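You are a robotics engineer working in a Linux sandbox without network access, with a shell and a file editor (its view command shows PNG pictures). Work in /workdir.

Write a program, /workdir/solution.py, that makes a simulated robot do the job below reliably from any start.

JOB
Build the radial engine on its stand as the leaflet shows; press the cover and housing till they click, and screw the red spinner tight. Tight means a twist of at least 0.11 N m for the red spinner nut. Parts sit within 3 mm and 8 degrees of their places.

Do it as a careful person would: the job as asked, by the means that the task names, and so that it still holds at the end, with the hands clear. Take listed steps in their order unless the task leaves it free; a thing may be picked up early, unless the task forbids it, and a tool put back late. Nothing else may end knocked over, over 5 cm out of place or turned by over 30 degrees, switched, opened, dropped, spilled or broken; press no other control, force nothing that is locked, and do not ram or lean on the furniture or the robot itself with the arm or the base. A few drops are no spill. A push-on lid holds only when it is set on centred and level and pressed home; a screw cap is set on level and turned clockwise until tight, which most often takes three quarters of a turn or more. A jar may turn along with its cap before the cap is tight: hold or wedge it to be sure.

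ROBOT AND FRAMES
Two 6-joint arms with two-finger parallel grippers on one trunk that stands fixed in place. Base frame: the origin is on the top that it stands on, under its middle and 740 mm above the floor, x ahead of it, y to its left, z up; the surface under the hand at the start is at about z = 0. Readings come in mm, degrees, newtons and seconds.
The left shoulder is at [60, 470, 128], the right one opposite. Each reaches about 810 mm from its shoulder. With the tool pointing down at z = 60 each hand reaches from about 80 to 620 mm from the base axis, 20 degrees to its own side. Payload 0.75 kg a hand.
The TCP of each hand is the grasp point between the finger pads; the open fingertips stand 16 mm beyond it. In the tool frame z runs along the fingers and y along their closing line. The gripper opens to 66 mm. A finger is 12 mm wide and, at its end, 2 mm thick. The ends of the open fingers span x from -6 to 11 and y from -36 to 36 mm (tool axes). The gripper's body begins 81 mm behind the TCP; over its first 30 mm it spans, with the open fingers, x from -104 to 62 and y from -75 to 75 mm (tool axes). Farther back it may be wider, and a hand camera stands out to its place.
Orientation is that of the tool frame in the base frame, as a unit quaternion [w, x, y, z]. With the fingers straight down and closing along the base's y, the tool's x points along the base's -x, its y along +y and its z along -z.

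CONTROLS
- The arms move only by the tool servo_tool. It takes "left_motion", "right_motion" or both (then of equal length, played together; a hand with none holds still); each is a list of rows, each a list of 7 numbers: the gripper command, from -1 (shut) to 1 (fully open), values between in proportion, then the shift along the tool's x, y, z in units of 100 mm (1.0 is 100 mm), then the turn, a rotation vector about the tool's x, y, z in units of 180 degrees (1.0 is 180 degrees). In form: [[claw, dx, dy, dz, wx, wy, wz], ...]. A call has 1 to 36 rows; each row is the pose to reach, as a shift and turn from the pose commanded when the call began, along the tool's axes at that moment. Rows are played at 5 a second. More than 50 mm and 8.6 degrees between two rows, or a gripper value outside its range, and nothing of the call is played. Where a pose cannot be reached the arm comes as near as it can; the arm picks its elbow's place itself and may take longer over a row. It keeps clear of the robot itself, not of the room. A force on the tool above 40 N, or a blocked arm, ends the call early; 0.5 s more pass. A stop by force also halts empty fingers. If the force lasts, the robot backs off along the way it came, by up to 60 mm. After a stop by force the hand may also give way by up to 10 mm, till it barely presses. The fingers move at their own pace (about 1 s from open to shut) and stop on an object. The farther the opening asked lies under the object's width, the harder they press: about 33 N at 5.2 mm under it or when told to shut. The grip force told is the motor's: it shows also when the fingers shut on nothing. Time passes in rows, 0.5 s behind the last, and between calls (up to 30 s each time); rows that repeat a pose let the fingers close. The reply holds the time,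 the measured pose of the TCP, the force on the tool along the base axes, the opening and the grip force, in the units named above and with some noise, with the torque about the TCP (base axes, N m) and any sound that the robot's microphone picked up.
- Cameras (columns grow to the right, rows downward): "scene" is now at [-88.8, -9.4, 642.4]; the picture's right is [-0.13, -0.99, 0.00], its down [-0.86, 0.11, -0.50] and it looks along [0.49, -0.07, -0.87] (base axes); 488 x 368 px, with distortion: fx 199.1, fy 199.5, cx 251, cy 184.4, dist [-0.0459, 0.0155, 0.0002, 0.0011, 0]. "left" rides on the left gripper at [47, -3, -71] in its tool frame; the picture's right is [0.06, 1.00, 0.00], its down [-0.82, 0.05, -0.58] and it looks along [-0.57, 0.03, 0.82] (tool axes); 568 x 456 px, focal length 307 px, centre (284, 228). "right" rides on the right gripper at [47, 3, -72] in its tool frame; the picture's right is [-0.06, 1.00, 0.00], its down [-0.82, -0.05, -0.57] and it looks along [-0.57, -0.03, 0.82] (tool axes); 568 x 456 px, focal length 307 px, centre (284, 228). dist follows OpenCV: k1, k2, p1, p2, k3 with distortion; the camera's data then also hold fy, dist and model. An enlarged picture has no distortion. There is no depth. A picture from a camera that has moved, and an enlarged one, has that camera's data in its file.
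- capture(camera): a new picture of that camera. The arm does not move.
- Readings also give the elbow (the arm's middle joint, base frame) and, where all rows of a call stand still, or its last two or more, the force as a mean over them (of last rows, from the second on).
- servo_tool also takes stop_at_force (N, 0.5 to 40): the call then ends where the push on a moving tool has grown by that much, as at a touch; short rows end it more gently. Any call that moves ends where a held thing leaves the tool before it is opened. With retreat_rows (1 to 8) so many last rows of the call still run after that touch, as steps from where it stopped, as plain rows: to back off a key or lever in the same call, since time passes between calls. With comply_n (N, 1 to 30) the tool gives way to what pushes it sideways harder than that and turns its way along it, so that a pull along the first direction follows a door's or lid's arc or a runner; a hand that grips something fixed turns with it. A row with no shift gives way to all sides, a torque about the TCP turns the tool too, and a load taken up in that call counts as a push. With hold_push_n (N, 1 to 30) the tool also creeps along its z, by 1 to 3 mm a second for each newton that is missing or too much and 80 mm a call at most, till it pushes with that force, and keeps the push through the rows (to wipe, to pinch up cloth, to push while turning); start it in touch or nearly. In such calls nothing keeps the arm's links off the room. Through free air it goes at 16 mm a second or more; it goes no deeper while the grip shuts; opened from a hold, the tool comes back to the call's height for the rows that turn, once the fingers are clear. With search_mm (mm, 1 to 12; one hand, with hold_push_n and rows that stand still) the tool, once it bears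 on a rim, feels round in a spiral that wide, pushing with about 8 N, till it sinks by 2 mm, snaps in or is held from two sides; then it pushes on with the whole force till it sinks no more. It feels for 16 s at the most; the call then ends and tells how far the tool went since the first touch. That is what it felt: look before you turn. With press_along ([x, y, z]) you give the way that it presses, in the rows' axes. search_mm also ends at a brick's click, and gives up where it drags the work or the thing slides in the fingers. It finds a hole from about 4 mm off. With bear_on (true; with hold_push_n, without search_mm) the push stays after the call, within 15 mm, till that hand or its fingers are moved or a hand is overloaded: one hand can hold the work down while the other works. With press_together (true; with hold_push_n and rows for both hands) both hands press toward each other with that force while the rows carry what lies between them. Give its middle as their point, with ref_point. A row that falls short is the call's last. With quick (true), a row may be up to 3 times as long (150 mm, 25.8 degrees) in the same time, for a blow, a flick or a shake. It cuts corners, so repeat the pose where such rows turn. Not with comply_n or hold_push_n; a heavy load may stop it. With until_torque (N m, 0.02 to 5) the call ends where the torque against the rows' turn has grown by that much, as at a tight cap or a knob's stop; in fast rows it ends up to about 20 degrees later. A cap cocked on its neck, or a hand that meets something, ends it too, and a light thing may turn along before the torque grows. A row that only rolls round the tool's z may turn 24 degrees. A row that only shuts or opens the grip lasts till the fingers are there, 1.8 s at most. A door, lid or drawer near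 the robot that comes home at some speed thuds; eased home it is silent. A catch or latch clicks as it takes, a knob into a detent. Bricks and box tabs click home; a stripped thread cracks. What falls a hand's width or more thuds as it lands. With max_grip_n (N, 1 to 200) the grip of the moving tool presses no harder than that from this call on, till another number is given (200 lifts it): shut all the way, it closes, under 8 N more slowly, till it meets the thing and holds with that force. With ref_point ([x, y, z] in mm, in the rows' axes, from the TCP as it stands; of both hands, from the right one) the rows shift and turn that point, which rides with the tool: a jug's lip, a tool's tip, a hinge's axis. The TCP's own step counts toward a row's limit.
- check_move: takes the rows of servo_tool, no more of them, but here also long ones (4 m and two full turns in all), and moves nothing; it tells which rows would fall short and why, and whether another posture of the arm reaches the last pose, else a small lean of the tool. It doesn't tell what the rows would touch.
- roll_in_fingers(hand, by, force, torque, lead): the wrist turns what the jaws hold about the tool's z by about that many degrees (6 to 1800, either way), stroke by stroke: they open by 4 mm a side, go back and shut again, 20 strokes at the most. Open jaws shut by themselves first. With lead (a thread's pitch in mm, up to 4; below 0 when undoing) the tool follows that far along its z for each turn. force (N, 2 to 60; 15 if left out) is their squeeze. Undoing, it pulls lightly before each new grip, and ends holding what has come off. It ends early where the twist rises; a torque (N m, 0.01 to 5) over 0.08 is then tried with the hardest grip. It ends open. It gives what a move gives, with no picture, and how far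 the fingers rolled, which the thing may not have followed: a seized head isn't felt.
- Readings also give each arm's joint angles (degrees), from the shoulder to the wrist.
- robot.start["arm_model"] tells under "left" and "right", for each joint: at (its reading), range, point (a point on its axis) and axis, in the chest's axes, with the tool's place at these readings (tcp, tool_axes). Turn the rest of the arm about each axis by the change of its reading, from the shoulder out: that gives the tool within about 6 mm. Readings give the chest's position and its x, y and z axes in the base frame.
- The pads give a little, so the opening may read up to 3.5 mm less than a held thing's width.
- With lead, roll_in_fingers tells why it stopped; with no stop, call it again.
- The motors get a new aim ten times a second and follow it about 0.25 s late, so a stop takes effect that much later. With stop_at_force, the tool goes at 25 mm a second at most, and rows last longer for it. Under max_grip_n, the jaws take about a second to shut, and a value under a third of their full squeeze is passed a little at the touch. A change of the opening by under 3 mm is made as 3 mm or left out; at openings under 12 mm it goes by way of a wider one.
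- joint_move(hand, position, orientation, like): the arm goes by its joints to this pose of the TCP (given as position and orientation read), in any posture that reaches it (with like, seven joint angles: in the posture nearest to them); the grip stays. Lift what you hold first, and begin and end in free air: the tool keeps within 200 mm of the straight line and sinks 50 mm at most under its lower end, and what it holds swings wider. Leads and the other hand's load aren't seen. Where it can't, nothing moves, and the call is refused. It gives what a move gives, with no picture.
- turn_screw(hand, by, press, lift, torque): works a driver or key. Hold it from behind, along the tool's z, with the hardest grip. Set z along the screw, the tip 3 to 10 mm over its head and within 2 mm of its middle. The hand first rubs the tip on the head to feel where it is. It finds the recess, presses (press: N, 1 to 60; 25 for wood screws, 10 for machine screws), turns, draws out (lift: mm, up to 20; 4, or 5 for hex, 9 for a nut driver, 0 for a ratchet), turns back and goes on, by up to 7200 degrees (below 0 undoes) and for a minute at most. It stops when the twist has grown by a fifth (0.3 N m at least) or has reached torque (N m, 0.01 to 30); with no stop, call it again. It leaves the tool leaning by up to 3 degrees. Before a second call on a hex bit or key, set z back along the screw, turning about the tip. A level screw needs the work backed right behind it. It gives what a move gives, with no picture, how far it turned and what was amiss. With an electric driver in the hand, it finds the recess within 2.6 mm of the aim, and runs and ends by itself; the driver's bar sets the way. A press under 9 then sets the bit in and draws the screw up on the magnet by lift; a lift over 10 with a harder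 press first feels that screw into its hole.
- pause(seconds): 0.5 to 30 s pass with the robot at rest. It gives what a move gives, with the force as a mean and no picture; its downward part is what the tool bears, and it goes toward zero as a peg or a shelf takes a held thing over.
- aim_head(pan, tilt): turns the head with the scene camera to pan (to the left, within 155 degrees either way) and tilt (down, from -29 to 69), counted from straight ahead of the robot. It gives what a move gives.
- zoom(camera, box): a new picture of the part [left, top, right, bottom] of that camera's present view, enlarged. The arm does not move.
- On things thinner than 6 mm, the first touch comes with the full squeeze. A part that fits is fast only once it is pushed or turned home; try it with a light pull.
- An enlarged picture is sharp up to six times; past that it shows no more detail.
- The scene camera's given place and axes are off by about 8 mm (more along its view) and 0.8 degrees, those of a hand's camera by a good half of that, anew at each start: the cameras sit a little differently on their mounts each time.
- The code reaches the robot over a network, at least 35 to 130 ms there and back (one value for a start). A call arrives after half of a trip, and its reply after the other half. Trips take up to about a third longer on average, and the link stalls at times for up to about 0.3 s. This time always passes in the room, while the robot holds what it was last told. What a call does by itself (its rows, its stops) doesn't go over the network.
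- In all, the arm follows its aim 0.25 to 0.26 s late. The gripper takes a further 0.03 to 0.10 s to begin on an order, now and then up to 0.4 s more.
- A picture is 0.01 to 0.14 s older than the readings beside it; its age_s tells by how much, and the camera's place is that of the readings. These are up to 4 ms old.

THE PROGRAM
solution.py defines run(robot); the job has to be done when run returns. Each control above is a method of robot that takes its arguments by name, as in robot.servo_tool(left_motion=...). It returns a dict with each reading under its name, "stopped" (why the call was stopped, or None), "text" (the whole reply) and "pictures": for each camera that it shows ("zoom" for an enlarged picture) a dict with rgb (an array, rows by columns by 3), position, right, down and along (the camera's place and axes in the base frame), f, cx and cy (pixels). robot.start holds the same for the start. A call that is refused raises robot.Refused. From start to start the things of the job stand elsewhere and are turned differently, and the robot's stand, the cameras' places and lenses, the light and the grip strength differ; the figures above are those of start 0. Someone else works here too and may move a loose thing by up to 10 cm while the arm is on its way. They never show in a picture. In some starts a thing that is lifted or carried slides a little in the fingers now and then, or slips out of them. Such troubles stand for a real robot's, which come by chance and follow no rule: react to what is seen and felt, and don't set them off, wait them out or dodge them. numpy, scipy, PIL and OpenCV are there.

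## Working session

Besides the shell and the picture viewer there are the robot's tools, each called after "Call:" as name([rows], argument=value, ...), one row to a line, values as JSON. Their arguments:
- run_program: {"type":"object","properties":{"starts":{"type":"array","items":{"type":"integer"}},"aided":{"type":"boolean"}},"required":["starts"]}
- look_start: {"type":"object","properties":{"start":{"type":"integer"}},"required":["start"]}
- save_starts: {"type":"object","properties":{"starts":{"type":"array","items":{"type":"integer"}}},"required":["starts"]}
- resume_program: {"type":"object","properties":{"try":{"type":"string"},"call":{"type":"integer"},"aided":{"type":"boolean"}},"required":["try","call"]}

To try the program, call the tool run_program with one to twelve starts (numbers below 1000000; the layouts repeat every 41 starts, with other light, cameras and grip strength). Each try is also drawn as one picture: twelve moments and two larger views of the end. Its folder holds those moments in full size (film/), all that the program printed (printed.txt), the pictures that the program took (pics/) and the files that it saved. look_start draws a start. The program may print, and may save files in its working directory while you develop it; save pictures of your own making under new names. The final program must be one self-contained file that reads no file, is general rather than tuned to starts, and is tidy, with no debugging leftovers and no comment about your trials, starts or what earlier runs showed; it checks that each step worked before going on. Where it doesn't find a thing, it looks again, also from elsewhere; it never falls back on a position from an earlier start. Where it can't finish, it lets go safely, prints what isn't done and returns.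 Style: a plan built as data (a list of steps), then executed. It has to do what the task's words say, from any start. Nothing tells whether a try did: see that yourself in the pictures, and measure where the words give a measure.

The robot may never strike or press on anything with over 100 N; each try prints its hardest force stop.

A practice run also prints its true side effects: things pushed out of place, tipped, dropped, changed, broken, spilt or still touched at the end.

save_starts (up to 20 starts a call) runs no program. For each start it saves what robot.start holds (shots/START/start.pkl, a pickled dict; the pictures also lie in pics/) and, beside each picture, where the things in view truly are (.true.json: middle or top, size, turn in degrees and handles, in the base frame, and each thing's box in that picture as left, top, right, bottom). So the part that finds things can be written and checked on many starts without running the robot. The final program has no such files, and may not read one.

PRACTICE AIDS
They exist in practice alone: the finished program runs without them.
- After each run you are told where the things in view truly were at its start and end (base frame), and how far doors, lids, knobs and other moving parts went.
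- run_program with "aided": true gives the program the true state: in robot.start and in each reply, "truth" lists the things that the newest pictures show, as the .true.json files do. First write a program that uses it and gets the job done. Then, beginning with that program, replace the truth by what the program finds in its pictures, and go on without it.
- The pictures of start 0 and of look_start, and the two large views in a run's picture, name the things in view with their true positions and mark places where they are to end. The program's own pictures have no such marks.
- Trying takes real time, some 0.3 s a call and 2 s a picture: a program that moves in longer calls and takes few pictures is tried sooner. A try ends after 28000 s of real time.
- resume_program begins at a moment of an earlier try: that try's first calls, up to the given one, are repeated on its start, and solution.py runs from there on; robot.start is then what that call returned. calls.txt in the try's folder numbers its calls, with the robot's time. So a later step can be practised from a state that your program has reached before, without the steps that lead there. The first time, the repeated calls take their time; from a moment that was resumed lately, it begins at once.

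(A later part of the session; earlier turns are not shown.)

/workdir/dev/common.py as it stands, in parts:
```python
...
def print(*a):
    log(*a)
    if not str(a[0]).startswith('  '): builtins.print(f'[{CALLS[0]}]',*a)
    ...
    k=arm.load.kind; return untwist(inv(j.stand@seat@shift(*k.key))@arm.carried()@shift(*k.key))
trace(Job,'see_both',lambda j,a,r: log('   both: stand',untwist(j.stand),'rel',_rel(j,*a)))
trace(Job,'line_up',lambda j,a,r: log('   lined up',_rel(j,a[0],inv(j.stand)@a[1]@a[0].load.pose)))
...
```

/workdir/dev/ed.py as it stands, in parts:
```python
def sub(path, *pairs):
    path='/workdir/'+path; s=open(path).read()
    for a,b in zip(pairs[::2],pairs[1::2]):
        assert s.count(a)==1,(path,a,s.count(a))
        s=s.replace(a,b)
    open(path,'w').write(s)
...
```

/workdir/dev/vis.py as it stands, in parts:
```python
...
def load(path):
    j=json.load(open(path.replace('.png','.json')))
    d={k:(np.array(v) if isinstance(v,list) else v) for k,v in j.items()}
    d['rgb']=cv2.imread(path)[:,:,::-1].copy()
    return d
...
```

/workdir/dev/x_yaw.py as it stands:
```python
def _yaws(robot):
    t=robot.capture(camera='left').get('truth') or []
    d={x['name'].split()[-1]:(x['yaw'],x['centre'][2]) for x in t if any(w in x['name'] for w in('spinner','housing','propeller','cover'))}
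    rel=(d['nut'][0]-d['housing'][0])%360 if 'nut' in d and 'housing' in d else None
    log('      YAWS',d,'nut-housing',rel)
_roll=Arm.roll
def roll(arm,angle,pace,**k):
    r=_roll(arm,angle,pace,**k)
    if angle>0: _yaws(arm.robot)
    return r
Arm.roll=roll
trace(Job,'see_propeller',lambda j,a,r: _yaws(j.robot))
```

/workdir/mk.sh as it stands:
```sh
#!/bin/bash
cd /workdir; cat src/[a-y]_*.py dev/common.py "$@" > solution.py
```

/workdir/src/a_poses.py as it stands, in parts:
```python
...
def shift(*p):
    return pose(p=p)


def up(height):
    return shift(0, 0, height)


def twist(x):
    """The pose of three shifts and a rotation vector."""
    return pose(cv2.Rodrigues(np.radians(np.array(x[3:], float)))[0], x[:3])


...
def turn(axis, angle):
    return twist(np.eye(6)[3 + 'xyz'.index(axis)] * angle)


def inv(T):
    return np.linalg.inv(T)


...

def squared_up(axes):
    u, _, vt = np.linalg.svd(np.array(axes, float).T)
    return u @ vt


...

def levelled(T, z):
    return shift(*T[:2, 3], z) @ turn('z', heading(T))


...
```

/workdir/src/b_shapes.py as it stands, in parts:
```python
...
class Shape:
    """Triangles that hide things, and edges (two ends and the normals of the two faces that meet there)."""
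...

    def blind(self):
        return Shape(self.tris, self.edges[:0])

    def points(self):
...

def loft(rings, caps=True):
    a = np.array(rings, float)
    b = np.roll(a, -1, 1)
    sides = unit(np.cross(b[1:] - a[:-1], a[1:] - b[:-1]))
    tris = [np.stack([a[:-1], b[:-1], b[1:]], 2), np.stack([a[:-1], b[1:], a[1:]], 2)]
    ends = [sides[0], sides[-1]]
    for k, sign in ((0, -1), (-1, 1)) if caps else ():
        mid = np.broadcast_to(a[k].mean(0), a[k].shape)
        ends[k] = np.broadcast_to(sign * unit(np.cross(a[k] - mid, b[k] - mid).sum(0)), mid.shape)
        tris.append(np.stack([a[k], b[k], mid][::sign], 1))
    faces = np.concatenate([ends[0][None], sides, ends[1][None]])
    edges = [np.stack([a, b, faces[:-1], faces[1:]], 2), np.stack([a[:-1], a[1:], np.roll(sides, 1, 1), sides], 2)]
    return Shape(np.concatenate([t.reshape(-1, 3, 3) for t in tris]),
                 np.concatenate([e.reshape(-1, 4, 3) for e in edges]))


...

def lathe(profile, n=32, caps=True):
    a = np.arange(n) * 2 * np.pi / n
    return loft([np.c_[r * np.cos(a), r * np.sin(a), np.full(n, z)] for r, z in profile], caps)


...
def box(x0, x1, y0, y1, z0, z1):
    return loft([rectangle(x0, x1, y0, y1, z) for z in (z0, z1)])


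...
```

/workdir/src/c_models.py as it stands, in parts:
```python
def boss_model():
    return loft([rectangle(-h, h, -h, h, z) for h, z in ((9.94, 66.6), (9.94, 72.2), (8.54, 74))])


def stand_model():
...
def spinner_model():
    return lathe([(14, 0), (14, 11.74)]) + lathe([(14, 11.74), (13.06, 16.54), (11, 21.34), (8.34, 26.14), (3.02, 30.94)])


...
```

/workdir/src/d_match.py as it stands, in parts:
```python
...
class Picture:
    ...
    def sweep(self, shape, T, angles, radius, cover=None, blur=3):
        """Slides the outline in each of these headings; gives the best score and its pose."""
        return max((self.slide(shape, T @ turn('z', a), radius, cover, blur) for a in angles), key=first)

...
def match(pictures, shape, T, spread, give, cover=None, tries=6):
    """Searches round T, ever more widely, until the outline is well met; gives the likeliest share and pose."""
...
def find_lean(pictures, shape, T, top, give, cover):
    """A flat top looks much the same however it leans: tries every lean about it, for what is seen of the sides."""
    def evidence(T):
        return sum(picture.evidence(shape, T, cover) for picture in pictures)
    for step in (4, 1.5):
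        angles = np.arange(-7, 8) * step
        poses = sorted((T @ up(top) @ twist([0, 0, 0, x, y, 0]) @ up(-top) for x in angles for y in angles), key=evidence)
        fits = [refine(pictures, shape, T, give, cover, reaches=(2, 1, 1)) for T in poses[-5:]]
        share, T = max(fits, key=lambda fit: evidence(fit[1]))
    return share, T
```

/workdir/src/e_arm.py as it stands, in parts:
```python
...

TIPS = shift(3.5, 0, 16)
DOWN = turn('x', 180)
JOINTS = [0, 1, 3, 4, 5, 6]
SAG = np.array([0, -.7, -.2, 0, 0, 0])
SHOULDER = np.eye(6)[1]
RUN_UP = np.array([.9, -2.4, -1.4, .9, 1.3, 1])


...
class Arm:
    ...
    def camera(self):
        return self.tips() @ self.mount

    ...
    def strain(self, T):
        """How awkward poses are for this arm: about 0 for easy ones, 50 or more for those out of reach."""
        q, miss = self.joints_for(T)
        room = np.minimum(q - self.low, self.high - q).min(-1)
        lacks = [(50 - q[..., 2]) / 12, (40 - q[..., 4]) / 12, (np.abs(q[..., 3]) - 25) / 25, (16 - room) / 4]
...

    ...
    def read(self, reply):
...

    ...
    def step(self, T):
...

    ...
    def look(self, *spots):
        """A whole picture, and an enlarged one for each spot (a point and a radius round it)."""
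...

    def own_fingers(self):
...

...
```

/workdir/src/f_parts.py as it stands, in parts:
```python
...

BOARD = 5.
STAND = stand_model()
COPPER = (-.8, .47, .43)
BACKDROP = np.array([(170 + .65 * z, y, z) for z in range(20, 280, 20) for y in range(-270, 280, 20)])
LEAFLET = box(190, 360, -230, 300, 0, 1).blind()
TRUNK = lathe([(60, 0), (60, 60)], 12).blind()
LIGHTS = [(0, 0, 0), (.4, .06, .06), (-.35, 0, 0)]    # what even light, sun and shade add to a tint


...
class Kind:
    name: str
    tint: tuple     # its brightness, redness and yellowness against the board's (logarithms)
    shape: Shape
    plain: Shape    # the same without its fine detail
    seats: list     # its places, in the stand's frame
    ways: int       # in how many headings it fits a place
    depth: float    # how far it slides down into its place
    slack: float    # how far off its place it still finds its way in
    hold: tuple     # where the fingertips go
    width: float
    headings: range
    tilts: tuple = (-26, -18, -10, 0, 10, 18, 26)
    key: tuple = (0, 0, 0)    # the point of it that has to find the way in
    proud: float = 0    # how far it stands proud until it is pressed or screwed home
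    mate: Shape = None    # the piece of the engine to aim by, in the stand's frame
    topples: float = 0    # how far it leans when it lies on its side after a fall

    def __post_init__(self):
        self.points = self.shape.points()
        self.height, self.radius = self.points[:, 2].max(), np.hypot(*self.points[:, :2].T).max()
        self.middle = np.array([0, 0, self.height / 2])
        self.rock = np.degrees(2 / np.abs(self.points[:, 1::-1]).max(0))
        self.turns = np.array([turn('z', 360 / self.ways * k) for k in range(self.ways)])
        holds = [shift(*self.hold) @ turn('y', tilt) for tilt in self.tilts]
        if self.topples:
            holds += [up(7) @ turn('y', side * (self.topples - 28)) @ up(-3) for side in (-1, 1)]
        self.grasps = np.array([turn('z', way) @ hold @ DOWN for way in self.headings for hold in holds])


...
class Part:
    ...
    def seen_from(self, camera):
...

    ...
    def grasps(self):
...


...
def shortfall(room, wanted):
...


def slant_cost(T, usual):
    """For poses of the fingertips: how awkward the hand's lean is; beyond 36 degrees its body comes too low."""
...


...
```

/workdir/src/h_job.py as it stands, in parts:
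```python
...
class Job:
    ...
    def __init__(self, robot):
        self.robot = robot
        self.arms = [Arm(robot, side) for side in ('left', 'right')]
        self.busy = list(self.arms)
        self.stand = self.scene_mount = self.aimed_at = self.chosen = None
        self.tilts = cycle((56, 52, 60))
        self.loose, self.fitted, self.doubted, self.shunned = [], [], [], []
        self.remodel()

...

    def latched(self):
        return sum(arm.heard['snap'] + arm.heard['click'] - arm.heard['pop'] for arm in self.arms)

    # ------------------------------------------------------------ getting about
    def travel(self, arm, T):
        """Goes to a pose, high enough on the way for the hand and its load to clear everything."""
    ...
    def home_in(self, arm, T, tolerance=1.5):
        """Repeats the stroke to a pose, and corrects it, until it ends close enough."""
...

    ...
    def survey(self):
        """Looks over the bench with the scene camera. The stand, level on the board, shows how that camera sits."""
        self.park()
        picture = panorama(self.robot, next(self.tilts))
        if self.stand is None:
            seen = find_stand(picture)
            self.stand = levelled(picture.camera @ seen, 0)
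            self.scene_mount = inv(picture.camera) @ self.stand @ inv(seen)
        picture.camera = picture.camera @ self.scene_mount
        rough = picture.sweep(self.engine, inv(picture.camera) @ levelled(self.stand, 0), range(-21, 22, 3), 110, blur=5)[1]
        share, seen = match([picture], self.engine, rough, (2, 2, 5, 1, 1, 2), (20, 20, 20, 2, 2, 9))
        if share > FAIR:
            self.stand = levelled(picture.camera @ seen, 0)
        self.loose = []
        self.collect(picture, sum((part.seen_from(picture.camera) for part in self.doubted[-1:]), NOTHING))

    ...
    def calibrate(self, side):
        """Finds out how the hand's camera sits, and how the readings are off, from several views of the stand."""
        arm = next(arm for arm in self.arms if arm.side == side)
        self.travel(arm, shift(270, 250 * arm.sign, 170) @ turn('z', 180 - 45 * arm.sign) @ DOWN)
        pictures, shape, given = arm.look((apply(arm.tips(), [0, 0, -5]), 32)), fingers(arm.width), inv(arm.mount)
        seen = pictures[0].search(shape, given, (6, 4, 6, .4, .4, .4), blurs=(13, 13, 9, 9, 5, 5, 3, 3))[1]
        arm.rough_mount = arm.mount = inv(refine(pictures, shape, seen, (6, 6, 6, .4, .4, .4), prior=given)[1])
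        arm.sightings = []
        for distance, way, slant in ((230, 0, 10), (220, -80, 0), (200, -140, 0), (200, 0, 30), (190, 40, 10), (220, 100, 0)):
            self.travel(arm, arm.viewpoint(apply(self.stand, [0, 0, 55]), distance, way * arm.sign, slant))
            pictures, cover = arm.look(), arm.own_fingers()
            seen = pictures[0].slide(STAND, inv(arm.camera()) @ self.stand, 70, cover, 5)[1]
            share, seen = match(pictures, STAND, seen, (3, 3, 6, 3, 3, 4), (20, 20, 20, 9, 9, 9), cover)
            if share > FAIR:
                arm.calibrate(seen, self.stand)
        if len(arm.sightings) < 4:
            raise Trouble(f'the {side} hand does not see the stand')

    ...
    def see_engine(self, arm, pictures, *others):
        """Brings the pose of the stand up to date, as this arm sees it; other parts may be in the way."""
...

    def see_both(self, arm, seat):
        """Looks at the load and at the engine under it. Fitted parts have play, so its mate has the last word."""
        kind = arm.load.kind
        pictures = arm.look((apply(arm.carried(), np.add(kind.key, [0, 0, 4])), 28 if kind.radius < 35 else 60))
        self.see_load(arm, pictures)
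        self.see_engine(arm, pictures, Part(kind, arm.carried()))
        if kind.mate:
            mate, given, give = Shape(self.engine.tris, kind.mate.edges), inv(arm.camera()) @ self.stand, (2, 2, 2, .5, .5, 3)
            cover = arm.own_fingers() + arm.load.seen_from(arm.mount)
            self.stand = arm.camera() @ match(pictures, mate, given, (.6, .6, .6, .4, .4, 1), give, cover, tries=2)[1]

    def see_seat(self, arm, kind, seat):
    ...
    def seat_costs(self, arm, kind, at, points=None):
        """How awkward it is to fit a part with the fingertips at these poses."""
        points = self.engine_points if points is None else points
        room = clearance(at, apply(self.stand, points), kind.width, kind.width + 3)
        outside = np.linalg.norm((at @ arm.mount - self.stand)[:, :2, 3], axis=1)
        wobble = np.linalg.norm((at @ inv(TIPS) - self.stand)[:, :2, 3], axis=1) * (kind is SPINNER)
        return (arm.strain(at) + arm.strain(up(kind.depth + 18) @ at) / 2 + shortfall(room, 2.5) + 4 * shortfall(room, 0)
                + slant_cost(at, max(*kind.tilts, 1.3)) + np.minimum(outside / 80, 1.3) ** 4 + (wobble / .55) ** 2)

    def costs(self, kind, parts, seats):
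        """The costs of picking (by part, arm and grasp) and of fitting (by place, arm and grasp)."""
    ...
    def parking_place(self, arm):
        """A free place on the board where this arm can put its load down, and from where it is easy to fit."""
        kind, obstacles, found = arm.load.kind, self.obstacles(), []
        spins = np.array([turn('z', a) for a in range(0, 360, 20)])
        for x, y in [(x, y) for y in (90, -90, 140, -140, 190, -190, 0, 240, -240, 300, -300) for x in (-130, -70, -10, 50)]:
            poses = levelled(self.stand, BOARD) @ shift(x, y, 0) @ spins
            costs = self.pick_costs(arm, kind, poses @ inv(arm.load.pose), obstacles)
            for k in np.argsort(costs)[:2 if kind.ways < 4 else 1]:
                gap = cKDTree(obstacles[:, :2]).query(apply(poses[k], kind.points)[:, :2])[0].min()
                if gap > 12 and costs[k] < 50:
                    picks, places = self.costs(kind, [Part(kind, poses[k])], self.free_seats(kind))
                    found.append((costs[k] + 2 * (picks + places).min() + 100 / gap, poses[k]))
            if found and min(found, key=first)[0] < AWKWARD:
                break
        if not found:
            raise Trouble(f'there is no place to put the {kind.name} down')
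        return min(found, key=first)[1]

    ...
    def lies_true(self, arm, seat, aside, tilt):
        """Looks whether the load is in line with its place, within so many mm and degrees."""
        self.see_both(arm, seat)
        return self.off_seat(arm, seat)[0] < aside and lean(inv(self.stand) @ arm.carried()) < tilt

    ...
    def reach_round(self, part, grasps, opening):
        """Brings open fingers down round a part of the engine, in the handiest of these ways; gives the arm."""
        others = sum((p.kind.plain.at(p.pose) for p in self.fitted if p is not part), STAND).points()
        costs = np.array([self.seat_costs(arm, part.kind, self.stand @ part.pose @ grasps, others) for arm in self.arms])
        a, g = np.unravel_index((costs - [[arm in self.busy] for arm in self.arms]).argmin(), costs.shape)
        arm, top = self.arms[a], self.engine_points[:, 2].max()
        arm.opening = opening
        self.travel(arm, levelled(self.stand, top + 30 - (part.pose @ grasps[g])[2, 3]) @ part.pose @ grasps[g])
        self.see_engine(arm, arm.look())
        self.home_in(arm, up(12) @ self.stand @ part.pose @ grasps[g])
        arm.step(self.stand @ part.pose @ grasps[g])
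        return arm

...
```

```bash
cd /workdir && cat > /tmp/e.py <<'EOF'
exec(open('/workdir/dev/ed.py').read())
sub('src/a_poses.py',
'''def squared_up(axes):
''','''def squared_up(axes):
    """The rotation whose columns are nearest to three axes."""
''',
'''def levelled(T, z):
''','''def levelled(T, z):
    """The upright pose with the same place and heading, at a height."""
''')
sub('src/b_shapes.py',
'''    def blind(self):
''','''    def blind(self):
        """The same without its edges: it only hides what is behind it."""
''',
'''def loft(rings, caps=True):
''','''def loft(rings, caps=True):
    """The solid that runs through rings of corners."""
''',
'''def lathe(profile, n=32, caps=True):
''','''def lathe(profile, n=32, caps=True):
    """A round solid, from pairs of radius and height."""
''')
sub('src/c_models.py',
'''def boss_model():
''','''def boss_model():
    """The square boss on the crankcase, which keys the cover."""
''',
'''    return lathe([(14, 0), (14, 11.74)]) + lathe([(14, 11.74), (13.06, 16.54), (11, 21.34), (8.34, 26.14), (3.02, 30.94)])
''','''    nose = lathe([(14, 11.74), (13.06, 16.54), (11, 21.34), (8.34, 26.14), (3.02, 30.94)])
    return lathe([(14, 0), (14, 11.74)]) + nose
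''')
sub('src/d_match.py',
'''        angles = np.arange(-7, 8) * step
        poses = sorted((T @ up(top) @ twist([0, 0, 0, x, y, 0]) @ up(-top) for x in angles for y in angles), key=evidence)
''','''        leans = product(np.arange(-7, 8) * step, repeat=2)
        poses = sorted((T @ up(top) @ twist([0, 0, 0, x, y, 0]) @ up(-top) for x, y in leans), key=evidence)
''')
sub('src/e_arm.py',
'''TIPS = shift(3.5, 0, 16)
DOWN = turn('x', 180)
JOINTS = [0, 1, 3, 4, 5, 6]
SAG = np.array([0, -.7, -.2, 0, 0, 0])
SHOULDER = np.eye(6)[1]
RUN_UP = np.array([.9, -2.4, -1.4, .9, 1.3, 1])
''','''TIPS = shift(3.5, 0, 16)    # the point between the fingertips, in the tool's frame
DOWN = turn('x', 180)
JOINTS = [0, 1, 3, 4, 5, 6]    # those of the seven readings that belong to a joint
SAG = np.array([0, -.7, -.2, 0, 0, 0])    # what a command adds to a posture against the arm's weight
SHOULDER = np.eye(6)[1]
RUN_UP = np.array([.9, -2.4, -1.4, .9, 1.3, 1])    # how far from its end a stroke begins
''')
sub('src/f_parts.py',
'''BOARD = 5.
STAND = stand_model()
COPPER = (-.8, .47, .43)
BACKDROP = np.array([(170 + .65 * z, y, z) for z in range(20, 280, 20) for y in range(-270, 280, 20)])
LEAFLET = box(190, 360, -230, 300, 0, 1).blind()
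TRUNK = lathe([(60, 0), (60, 60)], 12).blind()
LIGHTS = [(0, 0, 0), (.4, .06, .06), (-.35, 0, 0)]    # what even light, sun and shade add to a tint
''','''BOARD = 5.    # the height of the work board
STAND = stand_model()
TRUNK = lathe([(60, 0), (60, 60)], 12).blind()
COPPER = (-.8, .47, .43)    # the tint of the stand's ring
LIGHTS = [(0, 0, 0), (.4, .06, .06), (-.35, 0, 0)]    # what even light, sun and shade add to a tint

# In the stand's frame: points on the leaflet, for the hands to keep clear of, and where its drawings pass for parts.
BACKDROP = np.array([(170 + .65 * z, y, z) for z in range(20, 280, 20) for y in range(-270, 280, 20)])
LEAFLET = box(190, 360, -230, 300, 0, 1).blind()
''',
'''    width: float
    headings: range
    tilts: tuple = (-26, -18, -10, 0, 10, 18, 26)
''','''    width: float    # how wide it is between the fingers
    headings: range    # the ways that the hand may face
    tilts: tuple = (-26, -18, -10, 0, 10, 18, 26)    # how the hand may lean
''')
sub('src/h_job.py',
'''        rough = picture.sweep(self.engine, inv(picture.camera) @ levelled(self.stand, 0), range(-21, 22, 3), 110, blur=5)[1]
''','''        given = inv(picture.camera) @ levelled(self.stand, 0)
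        rough = picture.sweep(self.engine, given, range(-21, 22, 3), 110, blur=5)[1]
''',
'''        for distance, way, slant in ((230, 0, 10), (220, -80, 0), (200, -140, 0), (200, 0, 30), (190, 40, 10), (220, 100, 0)):
''','''        views = (230, 0, 10), (220, -80, 0), (200, -140, 0), (200, 0, 30), (190, 40, 10), (220, 100, 0)
        for distance, way, slant in views:
''',
'''            mate, given, give = Shape(self.engine.tris, kind.mate.edges), inv(arm.camera()) @ self.stand, (2, 2, 2, .5, .5, 3)
            cover = arm.own_fingers() + arm.load.seen_from(arm.mount)
            self.stand = arm.camera() @ match(pictures, mate, given, (.6, .6, .6, .4, .4, 1), give, cover, tries=2)[1]
''','''            mate, cover = Shape(self.engine.tris, kind.mate.edges), arm.own_fingers() + arm.load.seen_from(arm.mount)
            given, spread, give = inv(arm.camera()) @ self.stand, (.6, .6, .6, .4, .4, 1), (2, 2, 2, .5, .5, 3)
            self.stand = arm.camera() @ match(pictures, mate, given, spread, give, cover, tries=2)[1]
''',
'''        return (arm.strain(at) + arm.strain(up(kind.depth + 18) @ at) / 2 + shortfall(room, 2.5) + 4 * shortfall(room, 0)
                + slant_cost(at, max(*kind.tilts, 1.3)) + np.minimum(outside / 80, 1.3) ** 4 + (wobble / .55) ** 2)
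''','''        return (arm.strain(at) + arm.strain(up(kind.depth + 18) @ at) / 2
                + shortfall(room, 2.5) + 4 * shortfall(room, 0) + slant_cost(at, max(*kind.tilts, 1.3))
                + np.minimum(outside / 80, 1.3) ** 4 + (wobble / .6) ** 2)
''',
'''        for x, y in [(x, y) for y in (90, -90, 140, -140, 190, -190, 0, 240, -240, 300, -300) for x in (-130, -70, -10, 50)]:
''','''        for y, x in product((90, -90, 140, -140, 190, -190, 0, 240, -240, 300, -300), (-130, -70, -10, 50)):
''',
'''        costs = np.array([self.seat_costs(arm, part.kind, self.stand @ part.pose @ grasps, others) for arm in self.arms])
        a, g = np.unravel_index((costs - [[arm in self.busy] for arm in self.arms]).argmin(), costs.shape)
        arm, top = self.arms[a], self.engine_points[:, 2].max()
        arm.opening = opening
        self.travel(arm, levelled(self.stand, top + 30 - (part.pose @ grasps[g])[2, 3]) @ part.pose @ grasps[g])
        self.see_engine(arm, arm.look())
        self.home_in(arm, up(12) @ self.stand @ part.pose @ grasps[g])
        arm.step(self.stand @ part.pose @ grasps[g])
''','''        grasps = part.pose @ grasps
        costs = np.array([self.seat_costs(arm, part.kind, self.stand @ grasps, others) for arm in self.arms])
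        a, g = np.unravel_index((costs - [[arm in self.busy] for arm in self.arms]).argmin(), costs.shape)
        arm, grasp, top = self.arms[a], grasps[g], self.engine_points[:, 2].max()
        arm.opening = opening
        self.travel(arm, levelled(self.stand, top + 30 - grasp[2, 3]) @ grasp)
        self.see_engine(arm, arm.look())
        self.home_in(arm, up(12) @ self.stand @ grasp)
        arm.step(self.stand @ grasp)
''',
'''        self.busy = list(self.arms)
        self.stand = self.scene_mount = self.aimed_at = self.chosen = None
        self.tilts = cycle((56, 52, 60))
        self.loose, self.fitted, self.doubted, self.shunned = [], [], [], []
''','''        self.busy = list(self.arms)    # the arms that are not parked
        self.stand = self.scene_mount = None
        self.tilts = cycle((56, 52, 60))    # of the head, from one survey to the next
        self.loose, self.fitted = [], []    # the poses of fitted parts are in the stand's frame
        self.doubted = []    # loose parts that a close look did not bear out
        self.aimed_at = None    # the part that is being fitted, at its place
        self.chosen, self.shunned = None, []    # the grasp in use, and those that led to trouble
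''',
'''    def latched(self):
''','''    def latched(self):
        """How many catches are shut, going by what has been heard."""
''')
EOF
python3 /tmp/e.py && cat src/[a-y]_*.py > /tmp/all.py && awk 'length>120{print NR": "length": "$0}' /tmp/all.py; cat > dev/unused.py <<'EOF'
import ast,re,sys
s=open(sys.argv[1]).read(); t=ast.parse(s)
names=[n.name for n in ast.walk(t) if isinstance(n,(ast.FunctionDef,ast.ClassDef))]
names+=[(a.asname or a.name) for n in t.body if isinstance(n,(ast.Import,ast.ImportFrom)) for a in n.names]
names+=[x.id for n in t.body if isinstance(n,ast.Assign) for tt in n.targets for x in ast.walk(tt) if isinstance(x,ast.Name)]
used=[n.id for n in ast.walk(t) if isinstance(n,ast.Name) and isinstance(n.ctx,ast.Load)]+[n.attr for n in ast.walk(t) if isinstance(n,ast.Attribute) and isinstance(n.ctx,ast.Load)]
print('unused:',[n for n in names if n not in used and not n.startswith('__')])
print('attrs never read:',{n.attr for n in ast.walk(t) if isinstance(n,ast.Attribute) and isinstance(n.ctx,ast.Store)}-set(used))
for f in ast.walk(t):
    if isinstance(f,ast.FunctionDef):
        st={n.id for n in ast.walk(f) if isinstance(n,ast.Name) and isinstance(n.ctx,ast.Store)}|{a.arg for a in f.args.args}
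        ld={n.id for n in ast.walk(f) if isinstance(n,ast.Name) and isinstance(n.ctx,ast.Load)}
        if st-ld-{'_','self'}: print(f.name,st-ld-{'_','self'})
L=s.split('\n')
for i,l in enumerate(L):
    if re.match(r'(def |class |@|# -----)',l) and not L[i-1].startswith('@') and not (L[i-1]=='' and (L[i-2]=='' and L[i-3]!='' or L[i-2].startswith('# ---'))): print('blank lines at',i+1,l)
    if l!=l.rstrip(): print('trailing',i+1)
EOF
python3 dev/unused.py /tmp/all.py; cd /tmp && OMP_NUM_THREADS=1 python3 -c "import all; print(len(all.PLAN))"; grep -n 'print(' /tmp/all.py; cd /workdir; ./mk.sh dev/x_yaw.py
```

```text
unused: ['run']
attrs never read: set()
see_both {'seat'}
24
1467:                    print(f'The spinner took {sorted(twists)[-2]:.2f} N m.')
1541:        print(f'Trouble: {trouble}.')
1556:            print('Not done:', '; '.join(name for name, *_ in PLAN[k:]))
1558:    print('The engine is built.')
```

```bash
cd /workdir && sed -i 's/def see_both(self, arm, seat)/def see_both(self, arm)/; s/self.see_both(arm, seat)/self.see_both(arm)/' src/h_job.py && sed -i "s/'rel',_rel(j,\*a)/'rel',_rel(j,a[0],j.aimed_at.pose)/" dev/common.py && grep -n 'see_both' src/*.py dev/common.py | cut -c1-170 && ./mk.sh dev/x_yaw.py && OMP_NUM_THREADS=1 python3 -c "import solution" && rm -rf __pycache__
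```

```text
src/h_job.py:195:    def see_both(self, arm):
src/h_job.py:378:        self.see_both(arm)
src/h_job.py:425:            self.see_both(arm)
dev/common.py:65:trace(Job,'see_both',lambda j,a,r: log('   both: stand',untwist(j.stand),'rel',_rel(j,a[0],j.aimed_at.pose)))
```

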